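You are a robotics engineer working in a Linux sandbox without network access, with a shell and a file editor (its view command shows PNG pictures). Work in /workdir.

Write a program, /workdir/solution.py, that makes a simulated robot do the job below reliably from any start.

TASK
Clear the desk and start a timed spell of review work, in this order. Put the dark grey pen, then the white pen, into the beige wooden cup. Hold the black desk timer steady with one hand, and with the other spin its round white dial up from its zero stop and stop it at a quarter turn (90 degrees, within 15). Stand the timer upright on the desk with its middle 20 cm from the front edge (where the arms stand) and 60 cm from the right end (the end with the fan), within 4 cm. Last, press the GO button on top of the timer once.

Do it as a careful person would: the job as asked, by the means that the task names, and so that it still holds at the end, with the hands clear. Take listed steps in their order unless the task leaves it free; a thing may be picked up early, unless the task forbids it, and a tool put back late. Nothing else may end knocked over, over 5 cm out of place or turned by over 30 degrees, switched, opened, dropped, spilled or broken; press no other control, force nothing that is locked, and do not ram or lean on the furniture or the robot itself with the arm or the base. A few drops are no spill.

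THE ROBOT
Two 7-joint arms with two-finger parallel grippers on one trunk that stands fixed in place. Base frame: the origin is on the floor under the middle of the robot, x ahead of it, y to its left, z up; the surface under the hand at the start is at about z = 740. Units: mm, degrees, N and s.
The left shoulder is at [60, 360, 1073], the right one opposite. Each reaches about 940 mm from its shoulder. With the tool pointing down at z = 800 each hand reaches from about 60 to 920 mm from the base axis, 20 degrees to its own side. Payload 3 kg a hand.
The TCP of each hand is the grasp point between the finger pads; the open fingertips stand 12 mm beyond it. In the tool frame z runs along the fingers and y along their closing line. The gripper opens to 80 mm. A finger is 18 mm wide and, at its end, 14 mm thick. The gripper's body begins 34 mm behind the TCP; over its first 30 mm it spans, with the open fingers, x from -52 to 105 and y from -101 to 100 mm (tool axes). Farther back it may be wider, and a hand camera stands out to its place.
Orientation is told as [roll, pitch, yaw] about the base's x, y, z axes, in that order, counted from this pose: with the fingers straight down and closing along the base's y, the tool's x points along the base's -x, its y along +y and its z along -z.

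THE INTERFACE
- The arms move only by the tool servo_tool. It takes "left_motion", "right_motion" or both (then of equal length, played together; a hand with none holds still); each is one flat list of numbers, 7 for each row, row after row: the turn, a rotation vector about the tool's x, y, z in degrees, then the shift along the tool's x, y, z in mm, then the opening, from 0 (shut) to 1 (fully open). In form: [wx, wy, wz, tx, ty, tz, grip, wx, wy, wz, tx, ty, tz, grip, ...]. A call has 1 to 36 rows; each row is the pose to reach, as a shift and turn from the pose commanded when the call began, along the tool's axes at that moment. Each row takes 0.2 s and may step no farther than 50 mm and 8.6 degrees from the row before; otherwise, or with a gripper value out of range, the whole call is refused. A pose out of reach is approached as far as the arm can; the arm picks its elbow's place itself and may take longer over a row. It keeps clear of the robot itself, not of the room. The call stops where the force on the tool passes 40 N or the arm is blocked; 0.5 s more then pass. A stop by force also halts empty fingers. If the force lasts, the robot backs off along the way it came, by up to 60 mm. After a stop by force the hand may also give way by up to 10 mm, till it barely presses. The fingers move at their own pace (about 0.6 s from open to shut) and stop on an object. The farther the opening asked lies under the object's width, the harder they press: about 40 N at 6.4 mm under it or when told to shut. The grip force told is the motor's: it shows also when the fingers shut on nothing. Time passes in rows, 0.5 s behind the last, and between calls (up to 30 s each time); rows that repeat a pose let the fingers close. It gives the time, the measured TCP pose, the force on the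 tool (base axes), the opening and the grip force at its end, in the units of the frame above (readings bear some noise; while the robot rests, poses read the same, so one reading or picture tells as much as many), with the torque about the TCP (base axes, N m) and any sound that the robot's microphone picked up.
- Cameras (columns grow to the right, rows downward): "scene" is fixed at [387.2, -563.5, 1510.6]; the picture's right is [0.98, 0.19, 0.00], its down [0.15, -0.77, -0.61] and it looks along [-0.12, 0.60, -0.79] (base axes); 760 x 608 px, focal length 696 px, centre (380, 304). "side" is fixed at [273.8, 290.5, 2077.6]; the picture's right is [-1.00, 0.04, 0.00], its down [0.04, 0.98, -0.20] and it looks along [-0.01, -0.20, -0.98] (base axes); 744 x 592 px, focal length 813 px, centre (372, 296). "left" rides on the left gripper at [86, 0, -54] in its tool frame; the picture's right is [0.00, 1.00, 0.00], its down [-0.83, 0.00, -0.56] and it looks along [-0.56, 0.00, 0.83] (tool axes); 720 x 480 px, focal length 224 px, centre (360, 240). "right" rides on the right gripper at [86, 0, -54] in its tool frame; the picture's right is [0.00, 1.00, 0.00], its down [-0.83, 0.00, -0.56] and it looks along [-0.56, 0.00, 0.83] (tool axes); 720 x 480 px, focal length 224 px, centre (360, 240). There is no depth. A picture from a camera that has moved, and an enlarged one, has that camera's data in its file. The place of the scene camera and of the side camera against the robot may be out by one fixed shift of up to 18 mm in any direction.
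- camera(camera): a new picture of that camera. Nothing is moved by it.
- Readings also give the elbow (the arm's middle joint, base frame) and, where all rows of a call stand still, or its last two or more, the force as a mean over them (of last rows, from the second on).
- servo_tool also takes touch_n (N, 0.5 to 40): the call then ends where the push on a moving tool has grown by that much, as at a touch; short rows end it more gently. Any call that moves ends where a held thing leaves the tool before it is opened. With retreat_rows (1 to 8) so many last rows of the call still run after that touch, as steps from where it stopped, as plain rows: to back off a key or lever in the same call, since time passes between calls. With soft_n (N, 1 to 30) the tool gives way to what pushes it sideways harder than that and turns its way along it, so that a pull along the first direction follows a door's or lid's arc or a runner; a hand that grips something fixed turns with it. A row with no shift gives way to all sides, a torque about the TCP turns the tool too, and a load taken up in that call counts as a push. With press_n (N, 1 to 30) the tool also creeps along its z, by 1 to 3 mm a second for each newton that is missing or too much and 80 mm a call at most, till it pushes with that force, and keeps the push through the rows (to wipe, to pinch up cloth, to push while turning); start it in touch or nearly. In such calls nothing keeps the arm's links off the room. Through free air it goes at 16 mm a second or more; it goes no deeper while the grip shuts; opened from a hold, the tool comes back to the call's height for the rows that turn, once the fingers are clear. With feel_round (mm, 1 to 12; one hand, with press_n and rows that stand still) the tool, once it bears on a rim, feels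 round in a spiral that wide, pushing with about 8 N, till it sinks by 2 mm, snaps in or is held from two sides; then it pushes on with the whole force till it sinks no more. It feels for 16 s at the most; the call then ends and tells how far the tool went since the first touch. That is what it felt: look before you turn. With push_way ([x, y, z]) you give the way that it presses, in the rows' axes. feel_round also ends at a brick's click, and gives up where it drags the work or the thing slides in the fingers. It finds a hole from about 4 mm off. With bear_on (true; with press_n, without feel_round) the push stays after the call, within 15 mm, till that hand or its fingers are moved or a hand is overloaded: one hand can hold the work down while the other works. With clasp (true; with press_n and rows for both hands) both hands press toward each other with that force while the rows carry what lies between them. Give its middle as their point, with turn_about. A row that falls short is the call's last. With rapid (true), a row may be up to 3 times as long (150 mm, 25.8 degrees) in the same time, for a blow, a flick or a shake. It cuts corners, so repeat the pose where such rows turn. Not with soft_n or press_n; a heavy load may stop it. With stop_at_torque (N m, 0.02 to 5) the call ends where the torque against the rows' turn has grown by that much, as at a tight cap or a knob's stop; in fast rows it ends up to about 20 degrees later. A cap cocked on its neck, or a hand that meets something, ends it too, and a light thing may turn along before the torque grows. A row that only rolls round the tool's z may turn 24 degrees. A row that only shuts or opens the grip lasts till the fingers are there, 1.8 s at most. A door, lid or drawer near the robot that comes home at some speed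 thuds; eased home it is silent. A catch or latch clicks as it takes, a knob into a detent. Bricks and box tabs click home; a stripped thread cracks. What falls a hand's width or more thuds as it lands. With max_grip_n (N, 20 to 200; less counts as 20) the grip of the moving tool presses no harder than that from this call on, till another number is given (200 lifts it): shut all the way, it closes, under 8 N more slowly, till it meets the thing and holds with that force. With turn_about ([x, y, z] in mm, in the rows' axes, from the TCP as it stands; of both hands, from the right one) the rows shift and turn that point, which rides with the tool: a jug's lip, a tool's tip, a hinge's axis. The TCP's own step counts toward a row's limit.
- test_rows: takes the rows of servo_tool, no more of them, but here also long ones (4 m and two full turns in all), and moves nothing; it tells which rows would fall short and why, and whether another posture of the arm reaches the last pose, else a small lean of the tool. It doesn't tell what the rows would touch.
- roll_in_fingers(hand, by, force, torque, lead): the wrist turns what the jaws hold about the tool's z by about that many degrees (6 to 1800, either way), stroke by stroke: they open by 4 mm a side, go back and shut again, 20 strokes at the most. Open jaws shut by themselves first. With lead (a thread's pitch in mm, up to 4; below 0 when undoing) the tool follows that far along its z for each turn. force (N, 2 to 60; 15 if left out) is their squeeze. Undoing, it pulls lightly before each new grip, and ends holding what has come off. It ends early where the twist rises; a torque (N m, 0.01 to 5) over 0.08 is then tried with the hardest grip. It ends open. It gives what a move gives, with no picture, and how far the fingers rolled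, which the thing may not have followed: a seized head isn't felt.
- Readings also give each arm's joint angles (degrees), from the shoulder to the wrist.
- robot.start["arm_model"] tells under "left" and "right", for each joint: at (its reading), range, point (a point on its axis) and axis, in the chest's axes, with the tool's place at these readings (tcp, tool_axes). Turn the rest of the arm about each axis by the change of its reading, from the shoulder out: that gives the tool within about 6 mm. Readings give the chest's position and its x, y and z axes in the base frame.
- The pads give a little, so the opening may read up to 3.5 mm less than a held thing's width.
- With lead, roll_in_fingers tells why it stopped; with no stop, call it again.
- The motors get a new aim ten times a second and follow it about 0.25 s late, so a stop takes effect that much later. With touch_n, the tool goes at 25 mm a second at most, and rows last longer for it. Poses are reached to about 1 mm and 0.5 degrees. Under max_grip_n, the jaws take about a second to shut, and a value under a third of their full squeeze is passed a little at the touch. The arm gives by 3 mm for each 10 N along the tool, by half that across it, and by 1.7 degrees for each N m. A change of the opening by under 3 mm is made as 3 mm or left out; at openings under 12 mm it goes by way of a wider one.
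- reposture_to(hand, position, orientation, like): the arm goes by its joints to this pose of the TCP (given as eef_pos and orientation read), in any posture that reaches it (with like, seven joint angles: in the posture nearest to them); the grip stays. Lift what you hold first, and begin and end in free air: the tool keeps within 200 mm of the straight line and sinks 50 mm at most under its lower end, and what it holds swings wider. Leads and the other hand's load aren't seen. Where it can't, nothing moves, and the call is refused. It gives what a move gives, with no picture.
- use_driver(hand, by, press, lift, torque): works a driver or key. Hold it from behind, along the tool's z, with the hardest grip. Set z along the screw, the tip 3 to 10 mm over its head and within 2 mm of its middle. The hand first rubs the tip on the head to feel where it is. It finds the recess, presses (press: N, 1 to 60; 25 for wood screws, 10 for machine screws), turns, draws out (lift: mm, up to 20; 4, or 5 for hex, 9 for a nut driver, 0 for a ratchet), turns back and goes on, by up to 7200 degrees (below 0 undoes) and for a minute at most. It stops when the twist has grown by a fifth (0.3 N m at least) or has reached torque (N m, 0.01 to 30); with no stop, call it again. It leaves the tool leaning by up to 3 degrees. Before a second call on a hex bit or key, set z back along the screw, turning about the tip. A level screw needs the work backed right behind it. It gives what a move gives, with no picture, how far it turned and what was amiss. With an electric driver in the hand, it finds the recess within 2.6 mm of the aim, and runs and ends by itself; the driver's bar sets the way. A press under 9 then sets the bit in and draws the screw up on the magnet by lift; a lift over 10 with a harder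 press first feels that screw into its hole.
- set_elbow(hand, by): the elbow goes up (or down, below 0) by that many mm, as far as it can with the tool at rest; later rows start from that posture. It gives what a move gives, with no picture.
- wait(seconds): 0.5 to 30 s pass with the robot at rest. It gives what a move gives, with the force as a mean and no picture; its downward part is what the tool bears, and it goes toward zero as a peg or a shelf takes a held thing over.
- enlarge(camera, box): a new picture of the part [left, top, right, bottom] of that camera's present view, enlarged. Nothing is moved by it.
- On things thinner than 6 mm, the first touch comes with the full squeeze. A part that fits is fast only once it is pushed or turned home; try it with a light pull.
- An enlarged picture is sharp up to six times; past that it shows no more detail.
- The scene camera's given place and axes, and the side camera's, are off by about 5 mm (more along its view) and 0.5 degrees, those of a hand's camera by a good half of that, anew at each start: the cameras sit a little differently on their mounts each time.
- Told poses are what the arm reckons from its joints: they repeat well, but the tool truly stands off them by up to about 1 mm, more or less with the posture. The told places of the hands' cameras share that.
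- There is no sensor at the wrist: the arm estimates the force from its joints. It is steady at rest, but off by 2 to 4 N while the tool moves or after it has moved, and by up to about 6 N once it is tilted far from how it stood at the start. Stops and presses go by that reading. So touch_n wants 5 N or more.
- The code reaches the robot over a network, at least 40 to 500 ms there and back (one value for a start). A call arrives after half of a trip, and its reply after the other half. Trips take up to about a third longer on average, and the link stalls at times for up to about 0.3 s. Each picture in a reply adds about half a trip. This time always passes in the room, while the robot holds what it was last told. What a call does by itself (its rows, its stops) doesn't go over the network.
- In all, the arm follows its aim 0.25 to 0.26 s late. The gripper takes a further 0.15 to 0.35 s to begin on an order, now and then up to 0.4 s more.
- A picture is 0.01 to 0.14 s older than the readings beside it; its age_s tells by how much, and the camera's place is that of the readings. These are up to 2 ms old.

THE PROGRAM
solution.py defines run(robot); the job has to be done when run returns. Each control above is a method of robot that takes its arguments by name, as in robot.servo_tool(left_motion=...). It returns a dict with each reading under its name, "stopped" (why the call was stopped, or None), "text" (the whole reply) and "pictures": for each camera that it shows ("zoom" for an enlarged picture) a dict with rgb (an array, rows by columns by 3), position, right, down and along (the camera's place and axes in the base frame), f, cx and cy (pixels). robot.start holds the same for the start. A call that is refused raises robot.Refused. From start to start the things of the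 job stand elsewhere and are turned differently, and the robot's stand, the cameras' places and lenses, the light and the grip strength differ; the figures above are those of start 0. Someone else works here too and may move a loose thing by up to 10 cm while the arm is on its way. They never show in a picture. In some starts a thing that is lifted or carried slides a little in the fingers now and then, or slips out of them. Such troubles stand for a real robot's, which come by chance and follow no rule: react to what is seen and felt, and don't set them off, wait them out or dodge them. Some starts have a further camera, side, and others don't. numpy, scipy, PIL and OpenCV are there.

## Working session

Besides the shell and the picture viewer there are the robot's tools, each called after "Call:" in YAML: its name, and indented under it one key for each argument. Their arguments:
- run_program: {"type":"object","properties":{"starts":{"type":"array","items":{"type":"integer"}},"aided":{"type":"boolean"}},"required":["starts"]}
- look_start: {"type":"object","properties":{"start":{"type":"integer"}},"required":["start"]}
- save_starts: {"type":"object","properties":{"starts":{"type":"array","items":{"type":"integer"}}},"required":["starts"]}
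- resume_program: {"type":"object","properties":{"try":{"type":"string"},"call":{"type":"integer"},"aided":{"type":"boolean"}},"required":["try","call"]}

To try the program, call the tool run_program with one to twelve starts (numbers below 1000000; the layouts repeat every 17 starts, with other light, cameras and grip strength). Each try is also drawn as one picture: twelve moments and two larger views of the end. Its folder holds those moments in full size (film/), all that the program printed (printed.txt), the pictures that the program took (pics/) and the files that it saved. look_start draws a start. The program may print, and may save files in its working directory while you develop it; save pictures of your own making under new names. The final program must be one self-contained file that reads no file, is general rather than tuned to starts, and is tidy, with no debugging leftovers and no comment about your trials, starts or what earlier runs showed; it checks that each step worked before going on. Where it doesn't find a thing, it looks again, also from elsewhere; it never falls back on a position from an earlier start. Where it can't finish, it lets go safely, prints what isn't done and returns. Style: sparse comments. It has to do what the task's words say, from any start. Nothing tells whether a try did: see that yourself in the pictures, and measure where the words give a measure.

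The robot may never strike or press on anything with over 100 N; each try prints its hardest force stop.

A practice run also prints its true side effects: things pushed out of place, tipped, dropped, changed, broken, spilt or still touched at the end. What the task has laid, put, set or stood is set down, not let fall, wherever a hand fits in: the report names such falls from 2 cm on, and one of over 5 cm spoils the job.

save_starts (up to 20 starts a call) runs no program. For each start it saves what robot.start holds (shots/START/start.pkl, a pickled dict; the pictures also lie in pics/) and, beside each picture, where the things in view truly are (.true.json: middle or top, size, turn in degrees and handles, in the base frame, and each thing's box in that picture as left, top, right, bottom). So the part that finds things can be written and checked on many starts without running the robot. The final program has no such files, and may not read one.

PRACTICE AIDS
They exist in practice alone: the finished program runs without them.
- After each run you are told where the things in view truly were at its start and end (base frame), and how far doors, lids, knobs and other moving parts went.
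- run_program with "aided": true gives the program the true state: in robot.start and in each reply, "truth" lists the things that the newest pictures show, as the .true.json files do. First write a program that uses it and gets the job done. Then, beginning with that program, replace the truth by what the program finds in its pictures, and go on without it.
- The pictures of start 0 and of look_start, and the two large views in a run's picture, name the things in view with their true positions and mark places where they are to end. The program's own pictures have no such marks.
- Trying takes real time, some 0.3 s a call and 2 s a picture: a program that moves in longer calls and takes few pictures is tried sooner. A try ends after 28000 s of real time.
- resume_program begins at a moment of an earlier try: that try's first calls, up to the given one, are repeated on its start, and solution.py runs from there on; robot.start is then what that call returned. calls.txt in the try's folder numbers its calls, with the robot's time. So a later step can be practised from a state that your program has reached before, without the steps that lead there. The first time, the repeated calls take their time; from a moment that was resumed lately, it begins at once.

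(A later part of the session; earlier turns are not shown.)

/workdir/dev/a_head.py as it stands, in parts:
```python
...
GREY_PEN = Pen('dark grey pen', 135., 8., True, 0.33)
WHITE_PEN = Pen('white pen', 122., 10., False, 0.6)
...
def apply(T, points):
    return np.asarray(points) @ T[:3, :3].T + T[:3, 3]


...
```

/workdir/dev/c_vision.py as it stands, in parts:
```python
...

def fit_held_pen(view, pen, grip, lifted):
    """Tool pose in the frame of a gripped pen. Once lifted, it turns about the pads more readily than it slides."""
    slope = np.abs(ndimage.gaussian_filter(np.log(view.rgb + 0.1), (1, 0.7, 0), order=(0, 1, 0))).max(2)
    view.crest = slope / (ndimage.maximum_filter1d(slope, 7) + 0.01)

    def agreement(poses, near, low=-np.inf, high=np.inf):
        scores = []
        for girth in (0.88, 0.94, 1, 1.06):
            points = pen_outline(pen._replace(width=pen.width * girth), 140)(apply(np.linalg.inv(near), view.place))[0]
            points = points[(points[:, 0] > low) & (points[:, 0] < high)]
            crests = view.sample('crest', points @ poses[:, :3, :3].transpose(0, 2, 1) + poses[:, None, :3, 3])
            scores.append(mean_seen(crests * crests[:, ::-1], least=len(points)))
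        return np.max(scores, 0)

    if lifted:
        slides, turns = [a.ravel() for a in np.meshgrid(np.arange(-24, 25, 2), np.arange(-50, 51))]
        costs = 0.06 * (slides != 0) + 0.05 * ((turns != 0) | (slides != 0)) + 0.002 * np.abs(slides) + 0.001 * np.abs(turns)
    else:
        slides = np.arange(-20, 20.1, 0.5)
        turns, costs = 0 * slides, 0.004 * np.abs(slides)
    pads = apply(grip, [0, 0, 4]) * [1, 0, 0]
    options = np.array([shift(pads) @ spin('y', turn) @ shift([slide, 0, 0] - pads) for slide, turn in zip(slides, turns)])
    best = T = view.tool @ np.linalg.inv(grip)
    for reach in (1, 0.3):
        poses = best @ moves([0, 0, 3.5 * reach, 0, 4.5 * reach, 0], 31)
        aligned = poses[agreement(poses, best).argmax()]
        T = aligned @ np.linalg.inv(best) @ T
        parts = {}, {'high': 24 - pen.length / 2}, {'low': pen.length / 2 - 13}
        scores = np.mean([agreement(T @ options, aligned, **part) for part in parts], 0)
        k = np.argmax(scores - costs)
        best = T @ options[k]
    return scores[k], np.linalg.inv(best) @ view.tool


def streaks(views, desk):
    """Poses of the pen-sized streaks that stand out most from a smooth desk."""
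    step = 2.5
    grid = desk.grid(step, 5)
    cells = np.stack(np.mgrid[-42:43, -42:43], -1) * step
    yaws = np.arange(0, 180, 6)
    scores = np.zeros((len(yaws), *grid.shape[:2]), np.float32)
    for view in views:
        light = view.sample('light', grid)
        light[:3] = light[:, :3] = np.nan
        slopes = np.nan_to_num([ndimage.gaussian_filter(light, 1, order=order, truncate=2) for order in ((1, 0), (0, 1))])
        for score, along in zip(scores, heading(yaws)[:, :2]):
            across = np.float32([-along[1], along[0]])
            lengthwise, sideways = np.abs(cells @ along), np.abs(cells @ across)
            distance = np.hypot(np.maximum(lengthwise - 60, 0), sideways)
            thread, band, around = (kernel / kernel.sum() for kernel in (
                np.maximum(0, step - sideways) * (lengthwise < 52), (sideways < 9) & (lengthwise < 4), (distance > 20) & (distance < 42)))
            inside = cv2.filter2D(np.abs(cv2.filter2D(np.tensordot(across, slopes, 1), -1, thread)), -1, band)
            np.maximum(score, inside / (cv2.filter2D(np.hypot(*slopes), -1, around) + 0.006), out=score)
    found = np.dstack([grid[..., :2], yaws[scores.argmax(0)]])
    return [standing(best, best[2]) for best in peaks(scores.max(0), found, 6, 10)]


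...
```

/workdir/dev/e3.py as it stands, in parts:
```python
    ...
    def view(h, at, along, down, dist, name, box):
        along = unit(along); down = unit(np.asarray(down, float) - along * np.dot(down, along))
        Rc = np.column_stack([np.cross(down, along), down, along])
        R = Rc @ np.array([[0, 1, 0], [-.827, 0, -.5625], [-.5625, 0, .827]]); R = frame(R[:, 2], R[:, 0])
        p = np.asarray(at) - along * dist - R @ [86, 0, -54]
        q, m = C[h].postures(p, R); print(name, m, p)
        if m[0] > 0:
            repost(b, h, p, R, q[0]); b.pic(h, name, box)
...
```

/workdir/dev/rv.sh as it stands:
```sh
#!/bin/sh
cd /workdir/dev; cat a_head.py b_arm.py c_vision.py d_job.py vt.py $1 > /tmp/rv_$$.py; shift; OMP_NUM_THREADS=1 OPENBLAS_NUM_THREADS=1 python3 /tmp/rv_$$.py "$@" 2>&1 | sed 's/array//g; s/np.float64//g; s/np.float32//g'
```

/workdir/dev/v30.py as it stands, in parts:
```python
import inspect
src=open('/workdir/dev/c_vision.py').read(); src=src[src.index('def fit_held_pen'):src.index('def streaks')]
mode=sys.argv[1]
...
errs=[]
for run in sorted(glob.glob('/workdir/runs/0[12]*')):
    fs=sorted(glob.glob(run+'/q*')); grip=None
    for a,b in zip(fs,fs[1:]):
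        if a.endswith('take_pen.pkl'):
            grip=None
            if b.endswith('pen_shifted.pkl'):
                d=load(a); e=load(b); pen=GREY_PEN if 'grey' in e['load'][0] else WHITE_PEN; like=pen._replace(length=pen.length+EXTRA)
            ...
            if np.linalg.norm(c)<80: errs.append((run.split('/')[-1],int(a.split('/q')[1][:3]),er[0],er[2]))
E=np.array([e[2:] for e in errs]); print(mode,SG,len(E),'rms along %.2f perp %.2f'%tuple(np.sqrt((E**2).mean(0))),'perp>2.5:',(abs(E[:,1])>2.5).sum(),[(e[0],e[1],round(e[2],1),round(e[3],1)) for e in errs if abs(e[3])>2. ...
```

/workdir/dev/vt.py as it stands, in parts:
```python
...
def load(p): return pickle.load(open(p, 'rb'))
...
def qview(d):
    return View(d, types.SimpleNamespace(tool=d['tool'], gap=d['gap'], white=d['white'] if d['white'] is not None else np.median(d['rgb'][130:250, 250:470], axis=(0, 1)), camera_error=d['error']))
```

```bash
cd /workdir/dev; sed -n 346,660p d_job.py
```

```text
            self.move_timer_from(self.lying[pen][:3, 3])

    def view_of_cup(self, pen, aside):
        target = self.cup + CUP_HEIGHT * UP
        poses = [[camera_pose(target + 185 * UP + aside * heading(yaw), target, yaw)] for yaw in range(0, 360, 45)]
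        # Till it is seen, the pen counts as an upright obstacle.
        self.in_cup[pen] = np.outer([CUP_FLOOR, CUP_FLOOR + pen.length], UP)
        try:
            return self.visit(poses, 80)[0].look_closely(target, 80)
        finally:
            del self.in_cup[pen]

    def look_into_cup(self, pen):
        """Looks from above and, since a pen that points at the camera hardly shows, if need be from aside."""
        best = 0.08, None
        for aside in (0, 90):
            view = self.view_of_cup(pen, aside)
            cup = self.cup_in(view)
            if cup is None:
                raise Failed('the cup is not where it was')
            best = max(best, fit_pen_in_cup(view, pen, cup), key=first)
            if best[0] > 0.25:
                break
        if best[1] is None:
            raise Failed(f'the {pen.name} is not in the cup')
        self.in_cup[pen] = best[1]

    def put_in_cup(self, pen):
        """Tells whether the pen is in the cup now."""
        self.survey()
        if pen in self.lying:
            plan = self.plan_pen(pen)
            if plan is None:
                self.free_pen(pen)
                return False
            self.take_pen(pen, *plan)
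            arm = plan[0]
            if not any(self.insert_pen(arm) for _ in range(5)):
                raise Failed('the pen does not go in')
            arm.grip(26)
            arm.load = None
            arm.go(arm.tool @ shift(0, 0, -45), mm=15)
            arm.rise(90)
        self.look_into_cup(pen)
        return True

    # ------------------------------------------------------------ timer

    def plan_stations(self, turner, obstacles):
        """Poses of the timer, tipped back just over the desk, at which this hand can turn the dial; best first."""
        goal = self.desk.goal
        stations = [standing(goal + [x, y, 0], 90 + turner.sign * (90 + swing), 26) @ spin('x', -40)
                    for x in (-100, -50, 0) for y in (-200, -100, 0, 100, 200, 300) for swing in (-40, -20, 0, 20, 40, 60)
                    if np.hypot(x, y) > 80]
        grips = [knob_grip(90, 70), knob_grip(45, 70), knob_grip(0, 70), *[knob_grip(roll) for roll in (0, 22, 45, 68, 90)]]
        paths = np.array([[station @ grip for grip in grips] for station in stations])
        postures, eases = turner.chain.track(paths)
        plans = []
        for station, path, q, ease in zip(stations, paths, postures, eases):
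            if ease >= 10:
                score = merit(turner.room(path, q, obstacles, 40), ease) - np.linalg.norm(station[:2, 3] - goal[:2]) / 40
                if score > -np.inf:
                    plans.append((score, station, q[0]))
        return sorted(plans, key=lambda plan: -plan[0])

    def plan_carry(self, arm, grip, start, ends, obstacles, posture=None):
        """Best way to carry the timer to one of these poses: score, the timer's path and the postures."""
        options = [(end, height, long_way) for end in range(len(ends)) for height in (20, 170) for long_way in (False, True)]
        routes = [carry_path(start, ends[end], height, long_way) for end, height, long_way in options]
        postures, eases = arm.chain.track(np.array(routes) @ grip, posture)
        best = -np.inf, None, None, None
        for (end, height, long_way), route, q, ease in zip(options, routes, postures, eases):
            cost = height / 6 + 4 * long_way + end / 4
            if merit(25, ease) - cost > best[0]:
                rooms = [box_distance(np.array([TIMER_BOX, DIAL_BOX]), apply(np.linalg.inv(T), obstacles)) for T in route]
                room = min(min(rooms[3:]) + 5, rooms[0] + 15, arm.room(np.array(route) @ grip, q, obstacles, 60))
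                if merit(room, ease) - cost > best[0]:
                    best = merit(room, ease) - cost, end, route, q
        return best

    def rest_poses(self, yaw):
        return [standing(self.desk.goal + by, yaw + turn) for by in (np.zeros(3), *ring(18, 0, 4)) for turn in (0, 30, -30, 70, -70)]

    def plan_timer(self):
        obstacles = self.obstacles('timer')
        best = (-np.inf,)
        for holder in self.arms:
            stations = self.plan_stations(self.other(holder), obstacles)[:24]
            for at, lean, camera_side in [(*hold, side) for hold in ((35, 20), (41, 0)) for side in (1, -1)] if stations else ():
                grip = timer_grip(at, lean, camera_side)
                path = [shift(0, 0, z) @ self.timer @ grip for z in (90, 45, 0)]
                postures, ease = holder.chain.track([path])
                score = merit(holder.room(path, postures[0], obstacles, 76), ease[0]) + lean / 5 + 2 * camera_side
                if score == -np.inf:
                    continue
                there, k, route, q = self.plan_carry(holder, grip, self.timer, [s[1] for s in stations], obstacles, postures[0, -1])
                if route is None:
                    continue
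                rests = self.rest_poses(bearing(route[-1][:3, 0]))[:5]
                score += there + stations[k][0] + max(0, self.plan_carry(holder, grip, route[-1], rests, obstacles, q[-1])[0])
                if score > best[0]:
                    best = score, holder, grip, postures[0, 0], stations[k][1:]
        return best[1:] or None

    def check_timer(self, arm):
        score, timer = fit_timer([arm.look()], self.timer, [0, 0, 9, 15, 15, 0])
        if score < 0.28 or apart(timer, self.timer)[0] > 13:
            raise Failed('the timer is not where it was')
        self.timer = timer

    def timer_shifted(self, arm):
        """Sees anew how the timer sits in the hand."""
        if not arm.holds(TIMER_SIZE[1]):
            raise Slipped('the timer is no longer in the fingers')
        was = arm.load[1]
        score, grip = fit_held_timer(arm.look(), was)
        distance, angle = apart(was, grip)
        shifted = score > 0.4 and (distance > 6 or angle > 4)
        arm.load = 'timer', grip if shifted else was
        self.timer = arm.tool @ np.linalg.inv(arm.load[1])
        return shifted

    def carry(self, arm, ends):
        """Takes the held timer to the best of these poses, or to above it if it is on the desk."""
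        grip = arm.load[1]
        for posture in (arm.joints, None):
            route = self.plan_carry(arm, grip, arm.tool @ np.linalg.inv(grip), ends, self.obstacles('timer'), posture)[2]
            if route is not None:
                break
        else:
            raise Failed('there is no way to carry the timer')
        end = shift(0, 0, max(0, DESK + 20 - route[-1][2, 3])) @ route[-1]
        arm.go(*[T @ grip for T in (*route[1:-2], end)], mm=20, degrees=5)
        for _ in range(3):
            if not self.timer_shifted(arm):
                break
            arm.go(end @ arm.load[1], mm=10, degrees=3)

    def take_timer(self, arm, grip, posture):
        self.park(self.other(arm))
        arm.opening = 76
        self.travel(arm, shift(0, 0, 90) @ self.timer @ grip, posture)
        self.check_timer(arm)
        arm.go(shift(0, 0, 42) @ self.timer @ grip, mm=20)
        self.check_timer(arm)
        arm.go(shift(0, 0, 38) @ self.timer @ grip, self.timer @ grip, mm=5, touch_n=5)
        self.check_timer(arm)
        if apart(arm.tool, self.timer @ grip)[0] > 7:
            raise Failed('the timer is not between the fingers as it should be')
        arm.grip(TIMER_SIZE[1] - 6)
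        if not arm.holds(TIMER_SIZE[1]):
            raise Failed('the fingers missed the timer')
        arm.load = 'timer', grip
        self.timer_shifted(arm)

    def set_down_timer(self, arm):
        for _ in range(3):
            if self.timer[2, 2] < 0.99:
                arm.follow([standing(self.timer[:3, 3], bearing(self.timer[:3, 0]), 20) @ arm.load[1]], mm=10, degrees=4)
                self.timer_shifted(arm)
            arm.follow([shift(0, 0, DESK - 6 - self.timer[2, 3]) @ arm.tool], mm=4, touch_n=6)
            self.timer_shifted(arm)
            if apply(self.timer, TIMER_SKIN)[:, 2].min() < DESK + 4:
                break
        arm.grip(76)
        arm.load = None
        arm.rise(90)

    def move_timer_from(self, place):
        plan = self.plan_timer()
        if plan is None or np.linalg.norm(self.timer[:3, 3] - place) > 220:
            raise Failed('the pen cannot be taken where it lies')
        obstacles = np.vstack([self.obstacles('timer'), place])
        spots = [self.desk.goal + [-50, y, 0] for y in range(-300, 401, 50)]
        spots.sort(key=lambda spot: np.linalg.norm(spot - self.timer[:3, 3]) / 5 - min(nearest(spot[None], obstacles), 230))
        self.take_timer(*plan[:3])
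        self.carry(plan[0], [standing(spot, bearing(self.timer[:3, 0]) + turn) for spot in spots[:4] for turn in (0, 45, -45)])
        self.set_down_timer(plan[0])

    def read_dial(self, views, reach):
        """The timer's pose as the dial's disc shows it, and the dial's angle."""
        score, timer = fit_dial(views, self.timer, reach)
        angle = dial_angle(views, timer)
        if score < 0.35 or angle is None:
            raise Failed('the dial is not seen')
        return timer, angle

    def turn_dial(self, holder, turner, posture):
        turner.opening = 40
        self.travel(turner, self.timer @ knob_grip(90, 130), posture)
        for _ in range(4):
            self.timer_shifted(holder)
            views = []
            for roll in (90, 0):
                turner.go(self.timer @ knob_grip(roll, 70))
                views.append(turner.look_closely(apply(self.timer, DIAL), 60))
            timer, angle = self.read_dial(views, [10, 10, 10])
            if abs(angle - DIAL_GOAL) < 6:
                break
            turn = np.clip(DIAL_GOAL - angle, -90, 92)
            roll = max(0, -turn)
            turner.go(timer @ knob_grip(roll, 70), timer @ knob_grip(roll, 30))
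            turner.go(timer @ knob_grip(roll), mm=5, touch_n=6)
            turner.grip(2 * KNOB_RADIUS - 4)
            if not turner.holds(2 * KNOB_RADIUS):
                raise Failed('the fingers missed the knob')
            turner.go(turner.tool @ spin('z', turn), degrees=4)
            turner.grip(40)
            turner.go(turner.tool @ shift(0, 0, -70), mm=20)
        else:
            raise Failed('the dial does not come to its mark')
        self.dial_set = True
        turner.go(turner.tool @ shift(0, 0, -60))
        self.park(turner)

    def set_timer(self):
        plan = self.plan_timer()
        if plan is None:
            raise Failed('the timer cannot be taken where it stands')
        holder, grip, posture, (station, turner_posture) = plan
        self.take_timer(holder, grip, posture)
        if not self.dial_set:
            self.carry(holder, [station])
            if apart(grip, holder.load[1])[0] < 8:
                self.turn_dial(holder, self.other(holder), turner_posture)
        self.carry(holder, self.rest_poses(bearing(station[:3, 0])))
        self.set_down_timer(holder)

    def look_at_dial(self):
        arm, _ = self.visit([[self.timer @ camera_pose(DIAL + [0, -110, 120], DIAL, yaw)] for yaw in range(0, 360, 45)], 80)
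        self.check_timer(arm)
        angle = self.read_dial([arm.look_closely(apply(self.timer, DIAL), 60)], [8, 0, 8])[1]
        self.dial_set = abs(angle - DIAL_GOAL) < 10

    def press_go(self):
        arm, path = self.visit([[shift(0, 0, z) @ self.timer @ button_touch(yaw, side) for z in (60, 0)]
                                for yaw in range(0, 360, 30) for side in (1, -1)], 0, 'timer')
        touch = np.linalg.inv(self.timer) @ path[-1]
        self.check_timer(arm)
        arm.go(shift(0, 0, 14) @ self.timer @ touch, mm=20)
        self.check_timer(arm)
        self.readings.pop('heard', None)
        arm.follow([shift(0, 0, z) @ self.timer @ touch for z in (10, -9)], mm=2, touch_n=10)
        self.started = 'click' in str(self.readings.get('heard'))
        arm.rise(100)

    def in_place(self):
        return self.timer[2, 2] > 0.98 and np.linalg.norm((self.timer[:3, 3] - self.desk.goal)[:2]) < 27

    def tend_timer(self):
        """Does what the timer needs next; tells whether nothing was left to do."""
        self.survey()
        if self.timer[2, 2] < 0.98:
            raise Failed('the timer lies')
        if not (self.dial_set and self.in_place()):
            self.set_timer()
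        elif not self.started:
            self.look_at_dial()
            if self.dial_set:
                self.press_go()
        else:
            return True
        return False

    # ------------------------------------------------------------ setbacks

    def put_down(self, arm):
        if arm.load[0] == 'timer':
            self.timer_shifted(arm)
            self.set_down_timer(arm)
        else:
            self.lay_pen_down(arm)

    def let_go(self):
        """Draws the free hand back, puts down what is held, and lifts both hands clear."""
        for arm in sorted(self.arms, key=lambda arm: arm.load is not None):
            if arm.load:
                with suppress(Failed, self.robot.Refused):
                    self.put_down(arm)
            arm.load = None
            with suppress(Failed, self.robot.Refused):
                arm.grip(max(arm.opening, min(80, arm.gap + 20)))
                if arm.tool[2, 2] > -0.85:
                    arm.follow([arm.tool @ shift(0, 0, -70)], mm=20)
                arm.rise(max(0, DESK + 220 - arm.tool[2, 3]))

    def attempt(self, tries, step, *arguments):
        for _ in range(tries):
            try:
                if step(*arguments):
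                    return True
            except (Failed, self.robot.Refused) as trouble:
                print(f'Setback: {trouble}.')
                self.setbacks += 1
                self.let_go()
        return False

    def undone(self):
        checks = {f'the {pen.name} into the cup': pen in self.in_cup for pen in PENS}
        checks['the dial to a quarter turn'] = self.dial_set
        checks['the timer to its place'] = self.timer is not None and self.in_place()
        checks['the press on GO'] = self.started
        return [name for name, done in checks.items() if not done]


def run(robot):
    job = Job(robot)
    if all(job.attempt(10, job.put_in_cup, pen) for pen in PENS):
        job.attempt(10, job.tend_timer)
    print('Not done: ' + ', '.join(job.undone()) + '.' if job.undone() else 'Done.')
```

```bash
cd /workdir/dev; cat > v31.py <<'EOF'
import inspect
src=open('/workdir/dev/c_vision.py').read(); src=src[src.index('def fit_held_pen'):src.index('def streaks')]
EXTRA=float(sys.argv[1]); PEN=float(sys.argv[2])
src=src.replace("+ 0.001 * np.abs(turns)","+ 0.001 * np.abs(turns) + PEN * (turns * grip[0, 3] > 0)")
exec(src)
errs=[]
for run in sorted(glob.glob('/workdir/runs/0[12]*')):
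    fs=sorted(glob.glob(run+'/q*')); grip=None
    for a,b in zip(fs,fs[1:]):
        if a.endswith('take_pen.pkl'):
            grip=None
            if b.endswith('pen_shifted.pkl'):
                d=load(a); e=load(b); pen=GREY_PEN if 'grey' in e['load'][0] else WHITE_PEN; like=pen._replace(length=pen.length+EXTRA)
                grip=fit_held_pen(qview(d),like,e['load'][1],False)[1]; n=0
        elif a.endswith('pen_shifted.pkl') and grip is not None and n<5:
            d=load(a); n+=1
            c=apply(np.linalg.inv(d['tool']),d['truth']['pen%d'%pen.length]['centre'])
            s,g2=fit_held_pen(qview(d),like,grip,True)
            if s>0.15: grip=g2
            er=apply(grip,c)
            if np.linalg.norm(c)<80: errs.append((run.split('/')[-1],int(a.split('/q')[1][:3]),er[0],er[2]))
E=np.array([e[2:] for e in errs]); print(EXTRA,PEN,len(E),'rms along %.2f perp %.2f'%tuple(np.sqrt((E**2).mean(0))),'perp>2.5:',(abs(E[:,1])>2.5).sum(),[(e[0][:3]+e[0][9:],e[1],round(e[2],1),round(e[3],1)) for e in errs if abs(e[3])>2.5 or abs(e[2])>6])
EOF
time (sh rv.sh v31.py 0 0.06 > /tmp/o1.txt & sh rv.sh v31.py 1.3 0.06 > /tmp/o2.txt; wait); cat /tmp/o1.txt /tmp/o2.txt
```

```text
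0.0 0.06 230 rms along 2.32 perp 1.57 perp>2.5: 35 [('0140', 75, (-0.1), (-4.2)), ('0140', 76, (-0.1), (-4.2)), ('0140', 77, (0.6), (-4.2)), ('0140', 81, (2.3), (-3.3)), ('0154', 23, (0.8), (-2.8)), ('0154', 24, (0.8), (-2.8)), ('0154', 25, (0.9), (-3.1)), ('0155', 23, (2.3), (-2.7)), ('0156', 27, (10.6), (4.2)), ('0156', 30, (4.5), (2.5)), ('0168', 23, (-3.3), (-2.9)), ('0174', 40, (0.0), (-2.8)), ('0174', 41, (0.0), (-2.8)), ('0174', 42, (-0.3), (-3.1)), ('01814', 29, (-0.2), (-2.5)), ('01814', 30, (-0.2), (-2.5)), ('01816', 36, (0.2), (-4.4)), ('01816', 37, (0.2), (-4.5)), ('01816', 50, (-1.1), (-2.8)), ('021101', 9, (-0.3), (-4.4)), ('021101', 36, (1.4), (-2.5)), ('021101', 37, (1.4), (-2.5)), ('021101', 38, (1.6), (-3.5)), ('021106', 24, (0.5), (-2.6)), ('021106', 25, (0.5), (-2.6)), ('021106', 26, (0.9), (-3.0)), ('021106', 38, (-1.5), (-2.9)), ('021106', 39, (-1.5), (-2.9)), ('021106', 40, (-1.1), (-3.0)), ('02113', 36, (9.0), (1.9)), ('02113', 37, (8.0), (1.8)), ('02113', 38, (8.8), (1.8)), ('024107', 11, (1.3), (-3.4)), ('024107', 12, (1.1), (-2.8)), ('024107', 13, (0.8), (-3.7)), ('024112', 15, (0.5), (-3.9)), ('024112', 16, (1.4), (-3.7)), ('024112', 17, (1.1), (-3.7))]
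1.3 0.06 230 rms along 2.84 perp 1.47 perp>2.5: 28 [('0140', 103, (-6.2), (3.4)), ('0140', 104, (-5.6), (3.0)), ('0140', 108, (-6.3), (1.2)), ('0155', 23, (1.8), (-2.7)), ('0156', 28, (-1.0), (-3.1)), ('0156', 29, (-1.0), (-3.1)), ('0156', 30, (-1.5), (-2.6)), ('01610', 9, (23.4), (8.1)), ('0168', 23, (-2.8), (-2.9)), ('0174', 42, (-0.3), (-2.5)), ('01814', 29, (-0.7), (-2.5)), ('01814', 30, (-0.7), (-2.5)), ('01816', 36, (0.6), (-3.6)), ('01816', 37, (0.6), (-3.7)), ('01816', 50, (-0.6), (-2.8)), ('0184', 25, (1.5), (-3.0)), ('021101', 9, (0.2), (-4.4)), ('021101', 36, (1.4), (-2.5)), ('021101', 37, (1.4), (-2.5)), ('021101', 38, (1.7), (-2.6)), ('021106', 38, (-2.0), (-3.5)), ('021106', 39, (-2.0), (-3.5)), ('021106', 40, (-1.5), (-3.6)), ('02113', 36, (10.1), (2.6)), ('02113', 37, (9.1), (2.5)), ('02113', 38, (9.8), (2.5)), ('024107', 11, (0.8), (-3.4)), ('024107', 12, (0.6), (-2.8)), ('024107', 13, (0.3), (-3.7)), ('024112', 15, (9.8), (2.0)), ('024112', 16, (10.8), (2.0)), ('024112', 17, (10.5), (2.1))]
real	2m24.549s
user	4m8.432s
sys	0m31.622s
```

```bash
cd /workdir/dev; cat > v32.py <<'EOF'
errs=[]
for run in sorted(glob.glob('/workdir/runs/0[12]*')):
    fs=sorted(glob.glob(run+'/q*')); grip=None
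    for a,b in zip(fs,fs[1:]):
        if a.endswith('take_pen.pkl'):
            grip=None
            if b.endswith('pen_shifted.pkl'):
                d=load(a); e=load(b); pen=GREY_PEN if 'grey' in e['load'][0] else WHITE_PEN
                grip=e['load'][1]; n=0
                c=apply(np.linalg.inv(d['tool']),d['truth']['pen%d'%pen.length]['centre'])
                row=[run.split('/')[-1],int(a.split('/q')[1][:3]),pen.name[:5],'tip' if grip[0,3]>0 else 'clk',apply(grip,c)[[0,2]].round(1).tolist()]; errs.append(row)
        elif a.endswith('pen_shifted.pkl') and grip is not None and n<2:
            d=load(a); n+=1
            c=apply(np.linalg.inv(d['tool']),d['truth']['pen%d'%pen.length]['centre'])
            row.append(apply(grip,c)[[0,2]].round(1).tolist())
for r in errs: print(*r)
EOF
sh rv.sh v32.py | sort -k3,4 | cut -c1-100
```

```text
014_start0 7 dark  clk [-1.6, 0.0] [-1.7, 0.6] [-1.3, 1.0]
015_start1 7 dark  clk [-1.2, 0.0] [-0.7, 0.2] [-2.2, -0.6]
015_start4 8 dark  clk [-1.8, 0.0] [-1.8, 0.3] [-1.5, 1.3]
015_start6 14 dark  clk [-2.5, 0.0] [-2.1, 0.0] [-2.4, -0.1]
016_start11 7 dark  clk [-1.6, 0.0] [-1.0, -0.3] [-0.5, -1.4]
016_start25 8 dark  clk [-1.9, 0.0] [-2.5, -0.1] [-2.0, 0.2]
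016_start7 8 dark  clk [0.5, 0.0] [0.6, 0.1] [0.2, 0.9]
016_start8 7 dark  clk [-3.7, 0.0] [-3.7, -0.1] [-4.0, 0.3]
016_start9 16 dark  clk [1.7, 0.0] [1.0, -0.1] [0.2, -3.5]
017_start12 18 dark  clk [-1.0, -0.0] [-1.6, 1.1] [-1.4, 0.3]
017_start12 8 dark  clk [-1.4, 0.0] [-1.6, 0.4]
017_start4 15 dark  clk [-1.5, 0.0] [-2.1, 0.1] [-1.7, 0.5]
017_start4 7 dark  clk [-2.7, -0.0] [-2.6, 0.8]
018_start13 8 dark  clk [-2.8, 0.0] [-2.1, 0.8] [-2.4, -1.3]
018_start14 14 dark  clk [-2.4, 0.0] [-3.1, 0.0] [-3.2, 0.0]
018_start15 7 dark  clk [-1.6, 0.0] [-2.3, -0.0] [-1.6, -0.2]
018_start16 8 dark  clk [-4.6, -0.0] [-4.7, 0.5]
018_start4 8 dark  clk [-1.4, 0.0] [-1.2, 0.7] [-1.1, 0.8]
021_start100 8 dark  clk [-3.3, 0.0] [-3.8, 0.7] [-2.8, 0.5]
021_start101 16 dark  clk [-1.7, -0.0] [-2.1, 0.4] [-1.9, 0.2]
021_start101 8 dark  clk [-3.6, -0.0] [-7.2, -23.2]
021_start102 14 dark  clk [-2.1, 0.0] [-1.7, -0.2] [-2.1, 1.0]
021_start103 8 dark  clk [-2.3, 0.0] [-2.4, 0.5] [-3.0, 0.4]
021_start13 17 dark  clk [-0.4, 0.0] [0.1, 0.0] [-0.7, -6.4]
021_start13 8 dark  clk [-1.9, 0.0] [-2.1, 0.2]
024_start108 7 dark  clk [-2.9, 0.0] [-3.6, 0.1] [-3.5, -0.3]
024_start109 9 dark  clk [0.2, -0.0] [0.0, 0.2] [0.2, 1.2]
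024_start110 8 dark  clk [-2.0, 0.0] [-1.8, -0.1] [-1.4, 0.8]
024_start111 7 dark  clk [-3.2, -0.0] [-2.7, 0.7] [-3.8, 0.6]
024_start113 7 dark  clk [-3.7, 0.0] [-4.0, 0.5] [-2.3, -4.7]
024_start114 8 dark  clk [-2.3, 0.0] [-2.3, 0.0] [-1.2, 0.2]
024_start115 8 dark  clk [-1.1, 0.0] [-1.0, 0.3] [0.3, 0.1]
024_start116 11 dark  clk [-3.1, 0.0] [-2.7, 0.6] [-2.3, 0.7]
015_start2 8 dark  tip [-1.0, 1.0] [-0.6, 1.0] [-0.8, 1.5]
015_start3 11 dark  tip [-1.5, 0.0] [-2.3, 0.6] [-2.3, 1.1]
015_start5 8 dark  tip [-2.3, 0.0] [-2.7, 0.4] [-4.3, -0.7]
016_start10 7 dark  tip [0.1, -0.0] [-0.1, -0.1] [-0.4, -0.3]
018_start16 27 dark  tip [-2.2, 0.0] [-2.0, 0.6]
018_start16 35 dark  tip [-0.5, 0.0] [3.1, -24.3] [3.1, -24.4]
021_start104 8 dark  tip [-1.0, 0.0] [-1.1, 0.2] [-1.3, 0.7]
021_start105 16 dark  tip [-1.7, -0.0] [-1.6, 0.1] [-2.7, 0.4]
021_start106 22 dark  tip [0.2, 0.0] [0.8, -0.1] [0.4, 0.3]
021_start13 34 dark  tip [3.0, -0.0] [2.5, 0.7] [3.0, 0.5]
024_start107 9 dark  tip [1.7, -0.0] [1.5, 0.1] [1.1, 0.1]
024_start112 13 dark  tip [0.8, 0.0] [0.7, -0.3] [0.3, -0.3]
014_start0 102 white clk [-0.4, 0.0] [-1.1, 0.4] [-0.5, -0.0]
014_start0 115 white clk [-2.3, 0.0] [-1.6, -0.5] [-2.5, -2.3]
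014_start0 35 white clk [-0.8, 0.0] [-1.1, 0.1] [-0.6, 0.6]
014_start0 73 white clk [-0.1, 0.0] [-0.7, -0.2] [0.1, -0.8]
015_start3 25 white clk [-3.4, 0.0] [-3.1, -0.4] [-2.5, -0.5]
016_start10 19 white clk [-0.1, 0.0] [-0.4, -0.4] [-0.7, 0.2]
016_start7 25 white clk [1.1, 0.0] [1.6, -0.4] [1.5, -0.2]
016_start9 31 white clk [1.0, -0.0] [1.3, 0.4] [1.4, -1.0]
017_start4 38 white clk [0.3, 0.0] [-0.1, 0.1] [0.1, 0.7]
018_start13 21 white clk [1.3, 0.0] [0.7, -0.0] [1.6, 0.2]
018_start15 19 white clk [-1.7, -0.0] [-1.1, -0.1] [-1.5, 0.2]
021_start100 21 white clk [-1.3, 0.0] [-1.3, -0.1] [-1.0, -0.4]
021_start101 34 white clk [1.7, 0.0] [2.2, -0.3] [1.4, -2.5]
021_start102 26 white clk [-3.4, 0.0] [-2.5, -0.6] [-3.3, 0.2]
021_start103 26 white clk [5.7, 0.0] [4.9, -0.3] [5.7, -1.1]
021_start105 43 white clk [0.9, 0.0] [0.5, 0.2] [2.5, -3.4]
021_start13 49 white clk [0.6, 0.0] [0.4, -0.6] [0.6, -0.4]
024_start109 23 white clk [0.9, 0.0] [0.4, 0.0] [1.4, -0.4]
024_start111 19 white clk [-3.8, 0.0] [-3.9, 0.2] [-3.0, 1.1]
024_start112 27 white clk [-2.5, 0.0] [-3.4, -0.3] [-3.2, 0.1]
024_start113 21 white clk [1.1, 0.0] [1.6, -0.7] [0.8, -0.5]
024_start114 28 white clk [-2.2, -0.0] [-1.7, -1.4] [-2.1, -1.1]
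024_start115 27 white clk [3.8, -0.0] [3.9, -0.5] [4.5, 1.2]
015_start1 26 white tip [-1.7, -0.0] [-1.9, -0.4] [-1.1, -0.6]
015_start2 23 white tip [0.1, 0.0] [-0.4, -0.0] [-0.4, 0.2]
015_start4 21 white tip [0.8, 0.0] [0.7, 0.2] [0.7, 0.3]
015_start5 21 white tip [2.0, -0.0] [1.8, 0.5] [2.3, -2.7]
015_start6 26 white tip [-0.1, -0.0] [0.3, -0.0] [-1.0, -3.1]
016_start11 24 white tip [-1.1, -0.0] [-0.9, -0.5]
016_start11 32 white tip [0.2, -0.0] [0.1, 0.1] [0.7, -0.7]
016_start25 21 white tip [-0.0, 0.0] [-0.4, -0.6] [1.9, -1.4]
016_start8 21 white tip [-0.8, 0.0] [0.5, -14.2] [-0.3, -15.1]
017_start12 34 white tip [-1.1, 0.0] [-1.1, 0.5] [-1.1, 0.9]
018_start14 27 white tip [-0.5, 0.0] [-0.1, -0.8] [-0.3, -0.2]
018_start16 48 white tip [-0.7, 0.0] [-1.3, 0.4] [-1.1, -2.8]
018_start4 21 white tip [2.1, 0.0] [1.4, 0.8] [1.8, 0.6]
021_start104 23 white tip [0.4, -0.0] [0.4, 0.2] [0.9, 0.1]
021_start106 36 white tip [-1.3, -0.0] [-1.1, 0.4] [-1.6, 0.3]
024_start107 24 white tip [3.8, 0.0] [4.7, -0.2] [4.1, 0.2]
024_start108 19 white tip [1.5, -0.0] [1.4, 0.2] [1.6, -0.5]
024_start109 53 white tip [0.2, 0.0] [0.4, -0.1] [1.0, 1.1]
024_start110 26 white tip [-1.6, 0.0] [-2.2, 0.3] [-1.6, 0.1]
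024_start116 23 white tip [-0.3, 0.0] [-0.6, -0.3] [-0.5, 0.2]
```

```bash
cd /workdir/dev; cat > v33.py <<'EOF'
src=open('/workdir/dev/c_vision.py').read(); src=src[src.index('def fit_held_pen'):src.index('def streaks')]
src=src.replace("return scores[k], np.linalg.inv(best) @ view.tool","return scores[k], np.linalg.inv(best) @ view.tool, slides, turns, scores, options")
exec(src)
part=int(sys.argv[1]); out=[]
for i,run in enumerate(sorted(glob.glob('/workdir/runs/0[12]*'))):
    if i%2!=part: continue
    fs=sorted(glob.glob(run+'/q*')); grip=None
    for a,b in zip(fs,fs[1:]):
        if a.endswith('take_pen.pkl'):
            grip=None
            if b.endswith('pen_shifted.pkl'):
                d=load(a); e=load(b); pen=GREY_PEN if 'grey' in e['load'][0] else WHITE_PEN; n=0
                grips={x:fit_held_pen(qview(d),pen._replace(length=pen.length+x),e['load'][1],False)[1] for x in (0,1.5,3)}; grip=1
        elif a.endswith('pen_shifted.pkl') and grip is not None and n<3:
            d=load(a); n+=1
            c=apply(np.linalg.inv(d['tool']),d['truth']['pen%d'%pen.length]['centre'])
            if np.linalg.norm(c)>80: continue
            for x,g in grips.items():
                s,g2,slides,turns,scores,options=fit_held_pen(qview(d),pen._replace(length=pen.length+x),g,True)
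                er=np.array([apply(np.linalg.inv(o)@g,c) for o in options])
                out.append(dict(run=run.split('/')[-1],q=int(a.split('/q')[1][:3]),x=x,dark=pen.dark,side=np.sign(g[0,3]),slides=slides,turns=turns,scores=np.float32(scores),er=np.float32(er[:,[0,2]])))
pickle.dump(out,open('/tmp/held%d.pkl'%part,'wb'))
EOF
time (sh rv.sh v33.py 0 & sh rv.sh v33.py 1; wait)
cat > /tmp/an.py <<'EOF'
import pickle,numpy as np
D=pickle.load(open('/tmp/held0.pkl','rb'))+pickle.load(open('/tmp/held1.pkl','rb'))
for x in (0,1.5,3):
  for ch in (0.05,0.08,0.12):
    for up in (0,0.06,1):
      for sl in (0.06,0.1):
        E=[]
        for d in D:
            if d['x']!=x: continue
            s,t=d['slides'],d['turns']
            cost=sl*(s!=0)+ch*((t!=0)|(s!=0))+0.002*abs(s)+0.001*abs(t)+up*(t*d['side']>0)
            k=np.argmax(d['scores']-cost); E.append((*d['er'][k],d['run'][:3]+d['run'][9:]+':%d'%d['q']))
        e=np.array([a[:2] for a in E])
        print(x,ch,up,sl,len(e),'rms',np.sqrt((e**2).mean(0)).round(2),'>2.5:',(abs(e[:,1])>2.5).sum(),'>4.5',[(a[2],round(float(a[0])),round(float(a[1]))) for a in E if abs(a[1])>4.5 or abs(a[0])>8])
EOF
python3 /tmp/an.py | cut -c1-230
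```

```text
0 0.05 0 0.06 197 rms [2.09 1.52] >2.5: 27 >4.5 [('0156:27', 11, 4)]
0 0.05 0 0.1 197 rms [1.96 1.5 ] >2.5: 27 >4.5 []
0 0.05 0.06 0.06 197 rms [2.18 1.45] >2.5: 25 >4.5 [('0156:27', 11, 4), ('024112:15', 8, 0)]
0 0.05 0.06 0.1 197 rms [2.02 1.41] >2.5: 24 >4.5 [('024112:15', 8, 0)]
0 0.05 1 0.06 197 rms [2.77 1.13] >2.5: 12 >4.5 [('0154:24', 9, 3), ('0156:27', 11, 4), ('024107:11', 9, 2), ('024107:12', 9, 2), ('02113:36', 9, 2), ('02113:37', 8, 2), ('024112:15', 8, 0), ('024112:16', 11, 2)]
0 0.05 1 0.1 197 rms [2.41 1.06] >2.5: 10 >4.5 [('024107:11', 9, 2), ('024107:12', 9, 2), ('02113:36', 9, 2), ('02113:37', 8, 2), ('024112:15', 8, 0)]
0 0.08 0 0.06 197 rms [1.95 1.46] >2.5: 25 >4.5 []
0 0.08 0 0.1 197 rms [1.99 2.26] >2.5: 26 >4.5 [('01816:37', 3, -24)]
0 0.08 0.06 0.06 197 rms [2.04 1.36] >2.5: 22 >4.5 [('024112:15', 8, 0)]
0 0.08 0.06 0.1 197 rms [2.06 2.19] >2.5: 22 >4.5 [('01816:37', 3, -24), ('024112:15', 8, 0)]
0 0.08 1 0.06 197 rms [2.48 1.08] >2.5: 11 >4.5 [('0154:24', 9, 3), ('024107:11', 9, 2), ('024107:12', 9, 2), ('02113:36', 9, 2), ('02113:37', 8, 2), ('024112:15', 8, 0)]
0 0.08 1 0.1 197 rms [2.21 2.01] >2.5: 10 >4.5 [('01816:37', 3, -24), ('02113:36', 9, 2), ('02113:37', 8, 2), ('024112:15', 8, 0)]
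0 0.12 0 0.06 197 rms [1.99 2.26] >2.5: 27 >4.5 [('01816:37', 3, -24)]
0 0.12 0 0.1 197 rms [1.99 2.27] >2.5: 28 >4.5 [('01816:37', 3, -24)]
0 0.12 0.06 0.06 197 rms [2.05 2.1 ] >2.5: 15 >4.5 [('01816:37', 3, -24), ('024112:15', 8, 0)]
0 0.12 0.06 0.1 197 rms [2.06 2.1 ] >2.5: 15 >4.5 [('01816:37', 3, -24), ('024112:15', 8, 0)]
0 0.12 1 0.06 197 rms [2.21 2.03] >2.5: 12 >4.5 [('01816:37', 3, -24), ('02113:36', 9, 2), ('02113:37', 8, 2), ('024112:15', 8, 0)]
0 0.12 1 0.1 197 rms [2.13 2.03] >2.5: 12 >4.5 [('01816:37', 3, -24), ('02113:37', 8, 2), ('024112:15', 8, 0)]
1.5 0.05 0 0.06 197 rms [1.77 1.31] >2.5: 13 >4.5 [('0140:104', -6, 5)]
1.5 0.05 0 0.1 197 rms [1.8  2.16] >2.5: 14 >4.5 [('0140:104', -6, 5), ('01816:37', 4, -24)]
1.5 0.05 0.06 0.06 197 rms [1.94 1.32] >2.5: 13 >4.5 [('0140:104', -6, 5), ('021106:38', 12, 6)]
1.5 0.05 0.06 0.1 197 rms [1.99 2.18] >2.5: 14 >4.5 [('0140:104', -6, 5), ('01816:37', 4, -24), ('021106:38', 12, 6)]
1.5 0.05 1 0.06 197 rms [2.62 1.2 ] >2.5: 11 >4.5 [('0140:104', -6, 5), ('021106:38', 12, 6), ('024107:11', 11, 3), ('024107:12', 11, 4), ('02113:36', 9, 2), ('024112:15', 10, 2), ('024112:16', 11, 2)]
1.5 0.05 1 0.1 197 rms [2.36 2.07] >2.5: 10 >4.5 [('0140:104', -6, 5), ('01816:37', 4, -24), ('021106:38', 12, 6), ('02113:36', 9, 2), ('024112:15', 10, 2), ('024112:16', 11, 2)]
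1.5 0.08 0 0.06 197 rms [1.77 1.33] >2.5: 16 >4.5 [('0140:104', -6, 5)]
1.5 0.08 0 0.1 197 rms [1.8  2.18] >2.5: 17 >4.5 [('0140:104', -6, 5), ('01816:37', 4, -24)]
1.5 0.08 0.06 0.06 197 rms [1.95 1.31] >2.5: 16 >4.5 [('0140:104', -6, 5), ('021106:38', 12, 6)]
1.5 0.08 0.06 0.1 197 rms [1.8  2.13] >2.5: 16 >4.5 [('0140:104', -6, 5), ('01816:37', 4, -24)]
1.5 0.08 1 0.06 197 rms [2.35 1.17] >2.5: 12 >4.5 [('0140:104', -6, 5), ('021106:38', 12, 6), ('02113:36', 9, 2), ('024112:15', 10, 2), ('024112:16', 11, 2)]
1.5 0.08 1 0.1 197 rms [2.08 2.04] >2.5: 12 >4.5 [('0140:104', -6, 5), ('01816:37', 4, -24), ('02113:36', 9, 2), ('024112:15', 10, 2)]
1.5 0.12 0 0.06 197 rms [1.8  2.17] >2.5: 16 >4.5 [('0140:104', -6, 5), ('01816:37', 4, -24), ('02113:20', -2, -6)]
1.5 0.12 0 0.1 197 rms [1.85 2.17] >2.5: 16 >4.5 [('0140:104', -6, 5), ('01816:37', 4, -24), ('02113:20', -2, -6)]
1.5 0.12 0.06 0.06 197 rms [1.8  2.12] >2.5: 15 >4.5 [('0140:104', -6, 5), ('01816:37', 4, -24), ('02113:20', -2, -6)]
1.5 0.12 0.06 0.1 197 rms [1.85 2.12] >2.5: 15 >4.5 [('0140:104', -6, 5), ('01816:37', 4, -24), ('02113:20', -2, -6)]
1.5 0.12 1 0.06 197 rms [2.08 2.06] >2.5: 12 >4.5 [('0140:104', -6, 5), ('01816:37', 4, -24), ('02113:20', -2, -6), ('02113:36', 9, 2), ('024112:15', 10, 2)]
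1.5 0.12 1 0.1 197 rms [1.85 2.05] >2.5: 12 >4.5 [('0140:104', -6, 5), ('01816:37', 4, -24), ('02113:20', -2, -6)]
3 0.05 0 0.06 197 rms [1.66 2.13] >2.5: 10 >4.5 [('0140:103', -8, 11), ('0140:104', -5, 5), ('021101:9', -6, -23)]
3 0.05 0 0.1 197 rms [1.71 2.74] >2.5: 11 >4.5 [('0140:103', -8, 11), ('0140:104', -5, 5), ('01816:37', 4, -24), ('021101:9', -6, -23)]
3 0.05 0.06 0.06 197 rms [1.66 2.12] >2.5: 10 >4.5 [('0140:103', -8, 11), ('0140:104', -5, 5), ('021101:9', -6, -23)]
3 0.05 0.06 0.1 197 rms [1.71 2.73] >2.5: 11 >4.5 [('0140:103', -8, 11), ('0140:104', -5, 5), ('01816:37', 4, -24), ('021101:9', -6, -23)]
3 0.05 1 0.06 197 rms [2.36 2.12] >2.5: 11 >4.5 [('0140:103', -8, 11), ('0140:104', -5, 5), ('021101:9', -6, -23), ('02113:36', 14, 5), ('024112:15', 12, 3), ('024112:16', 13, 3)]
3 0.05 1 0.1 197 rms [2.35 2.73] >2.5: 12 >4.5 [('0140:103', -8, 11), ('0140:104', -5, 5), ('01816:37', 4, -24), ('021101:9', -6, -23), ('02113:36', 14, 5), ('024112:15', 12, 3), ('024112:16', 13, 3)]
3 0.08 0 0.06 197 rms [1.67 2.2 ] >2.5: 11 >4.5 [('0140:103', -8, 11), ('0140:104', -5, 5), ('021101:9', -6, -23), ('02113:19', -2, -6), ('02113:20', -2, -6)]
3 0.08 0 0.1 197 rms [1.74 2.8 ] >2.5: 12 >4.5 [('0140:103', -8, 11), ('0140:104', -5, 5), ('01816:37', 4, -24), ('021101:9', -6, -23), ('02113:19', -2, -6), ('02113:20', -2, -6)]
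3 0.08 0.06 0.06 197 rms [1.67 2.18] >2.5: 11 >4.5 [('0140:103', -8, 11), ('0140:104', -5, 5), ('021101:9', -6, -23), ('02113:19', -2, -6), ('02113:20', -2, -6)]
3 0.08 0.06 0.1 197 rms [1.73 2.79] >2.5: 12 >4.5 [('0140:103', -8, 11), ('0140:104', -5, 5), ('01816:37', 4, -24), ('021101:9', -6, -23), ('02113:19', -2, -6), ('02113:20', -2, -6)]
3 0.08 1 0.06 197 rms [2.35 2.19] >2.5: 12 >4.5 [('0140:103', -8, 11), ('0140:104', -5, 5), ('021101:9', -6, -23), ('02113:19', -2, -6), ('02113:20', -2, -6), ('02113:36', 14, 5), ('024112:15', 12, 3), ('024112:16', 13, 3)]
3 0.08 1 0.1 197 rms [2.18 2.79] >2.5: 12 >4.5 [('0140:103', -8, 11), ('0140:104', -5, 5), ('01816:37', 4, -24), ('021101:9', -6, -23), ('02113:19', -2, -6), ('02113:20', -2, -6), ('02113:36', 14, 5), ('024112:15', 12, 3)]
3 0.12 0 0.06 197 rms [1.71 2.8 ] >2.5: 14 >4.5 [('0140:103', -8, 11), ('0140:104', -5, 5), ('01816:37', 4, -24), ('021101:9', -6, -23), ('02113:19', -2, -6), ('02113:20', -2, -6)]
3 0.12 0 0.1 197 rms [1.79 2.81] >2.5: 15 >4.5 [('0140:103', -8, 11), ('0140:104', -5, 5), ('01816:37', 4, -24), ('021101:9', -6, -23), ('02113:19', -2, -6), ('02113:20', -2, -6)]
3 0.12 0.06 0.06 197 rms [1.71 2.78] >2.5: 14 >4.5 [('0140:103', -8, 11), ('0140:104', -5, 5), ('01816:37', 4, -24), ('021101:9', -6, -23), ('02113:19', -2, -6), ('02113:20', -2, -6)]
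3 0.12 0.06 0.1 197 rms [1.78 2.79] >2.5: 15 >4.5 [('0140:103', -8, 11), ('0140:104', -5, 5), ('01816:37', 4, -24), ('021101:9', -6, -23), ('02113:19', -2, -6), ('02113:20', -2, -6)]
3 0.12 1 0.06 197 rms [2.17 2.79] >2.5: 14 >4.5 [('0140:103', -8, 11), ('0140:104', -5, 5), ('01816:37', 4, -24), ('021101:9', -6, -23), ('02113:19', -2, -6), ('02113:20', -2, -6), ('02113:36', 14, 5), ('024112:15', 12, 3)]
3 0.12 1 0.1 197 rms [1.78 2.77] >2.5: 13 >4.5 [('0140:103', -8, 11), ('0140:104', -5, 5), ('01816:37', 4, -24), ('021101:9', -6, -23), ('02113:19', -2, -6), ('02113:20', -2, -6)]
real	2m52.319s
user	4m45.841s
sys	0m33.242s
```

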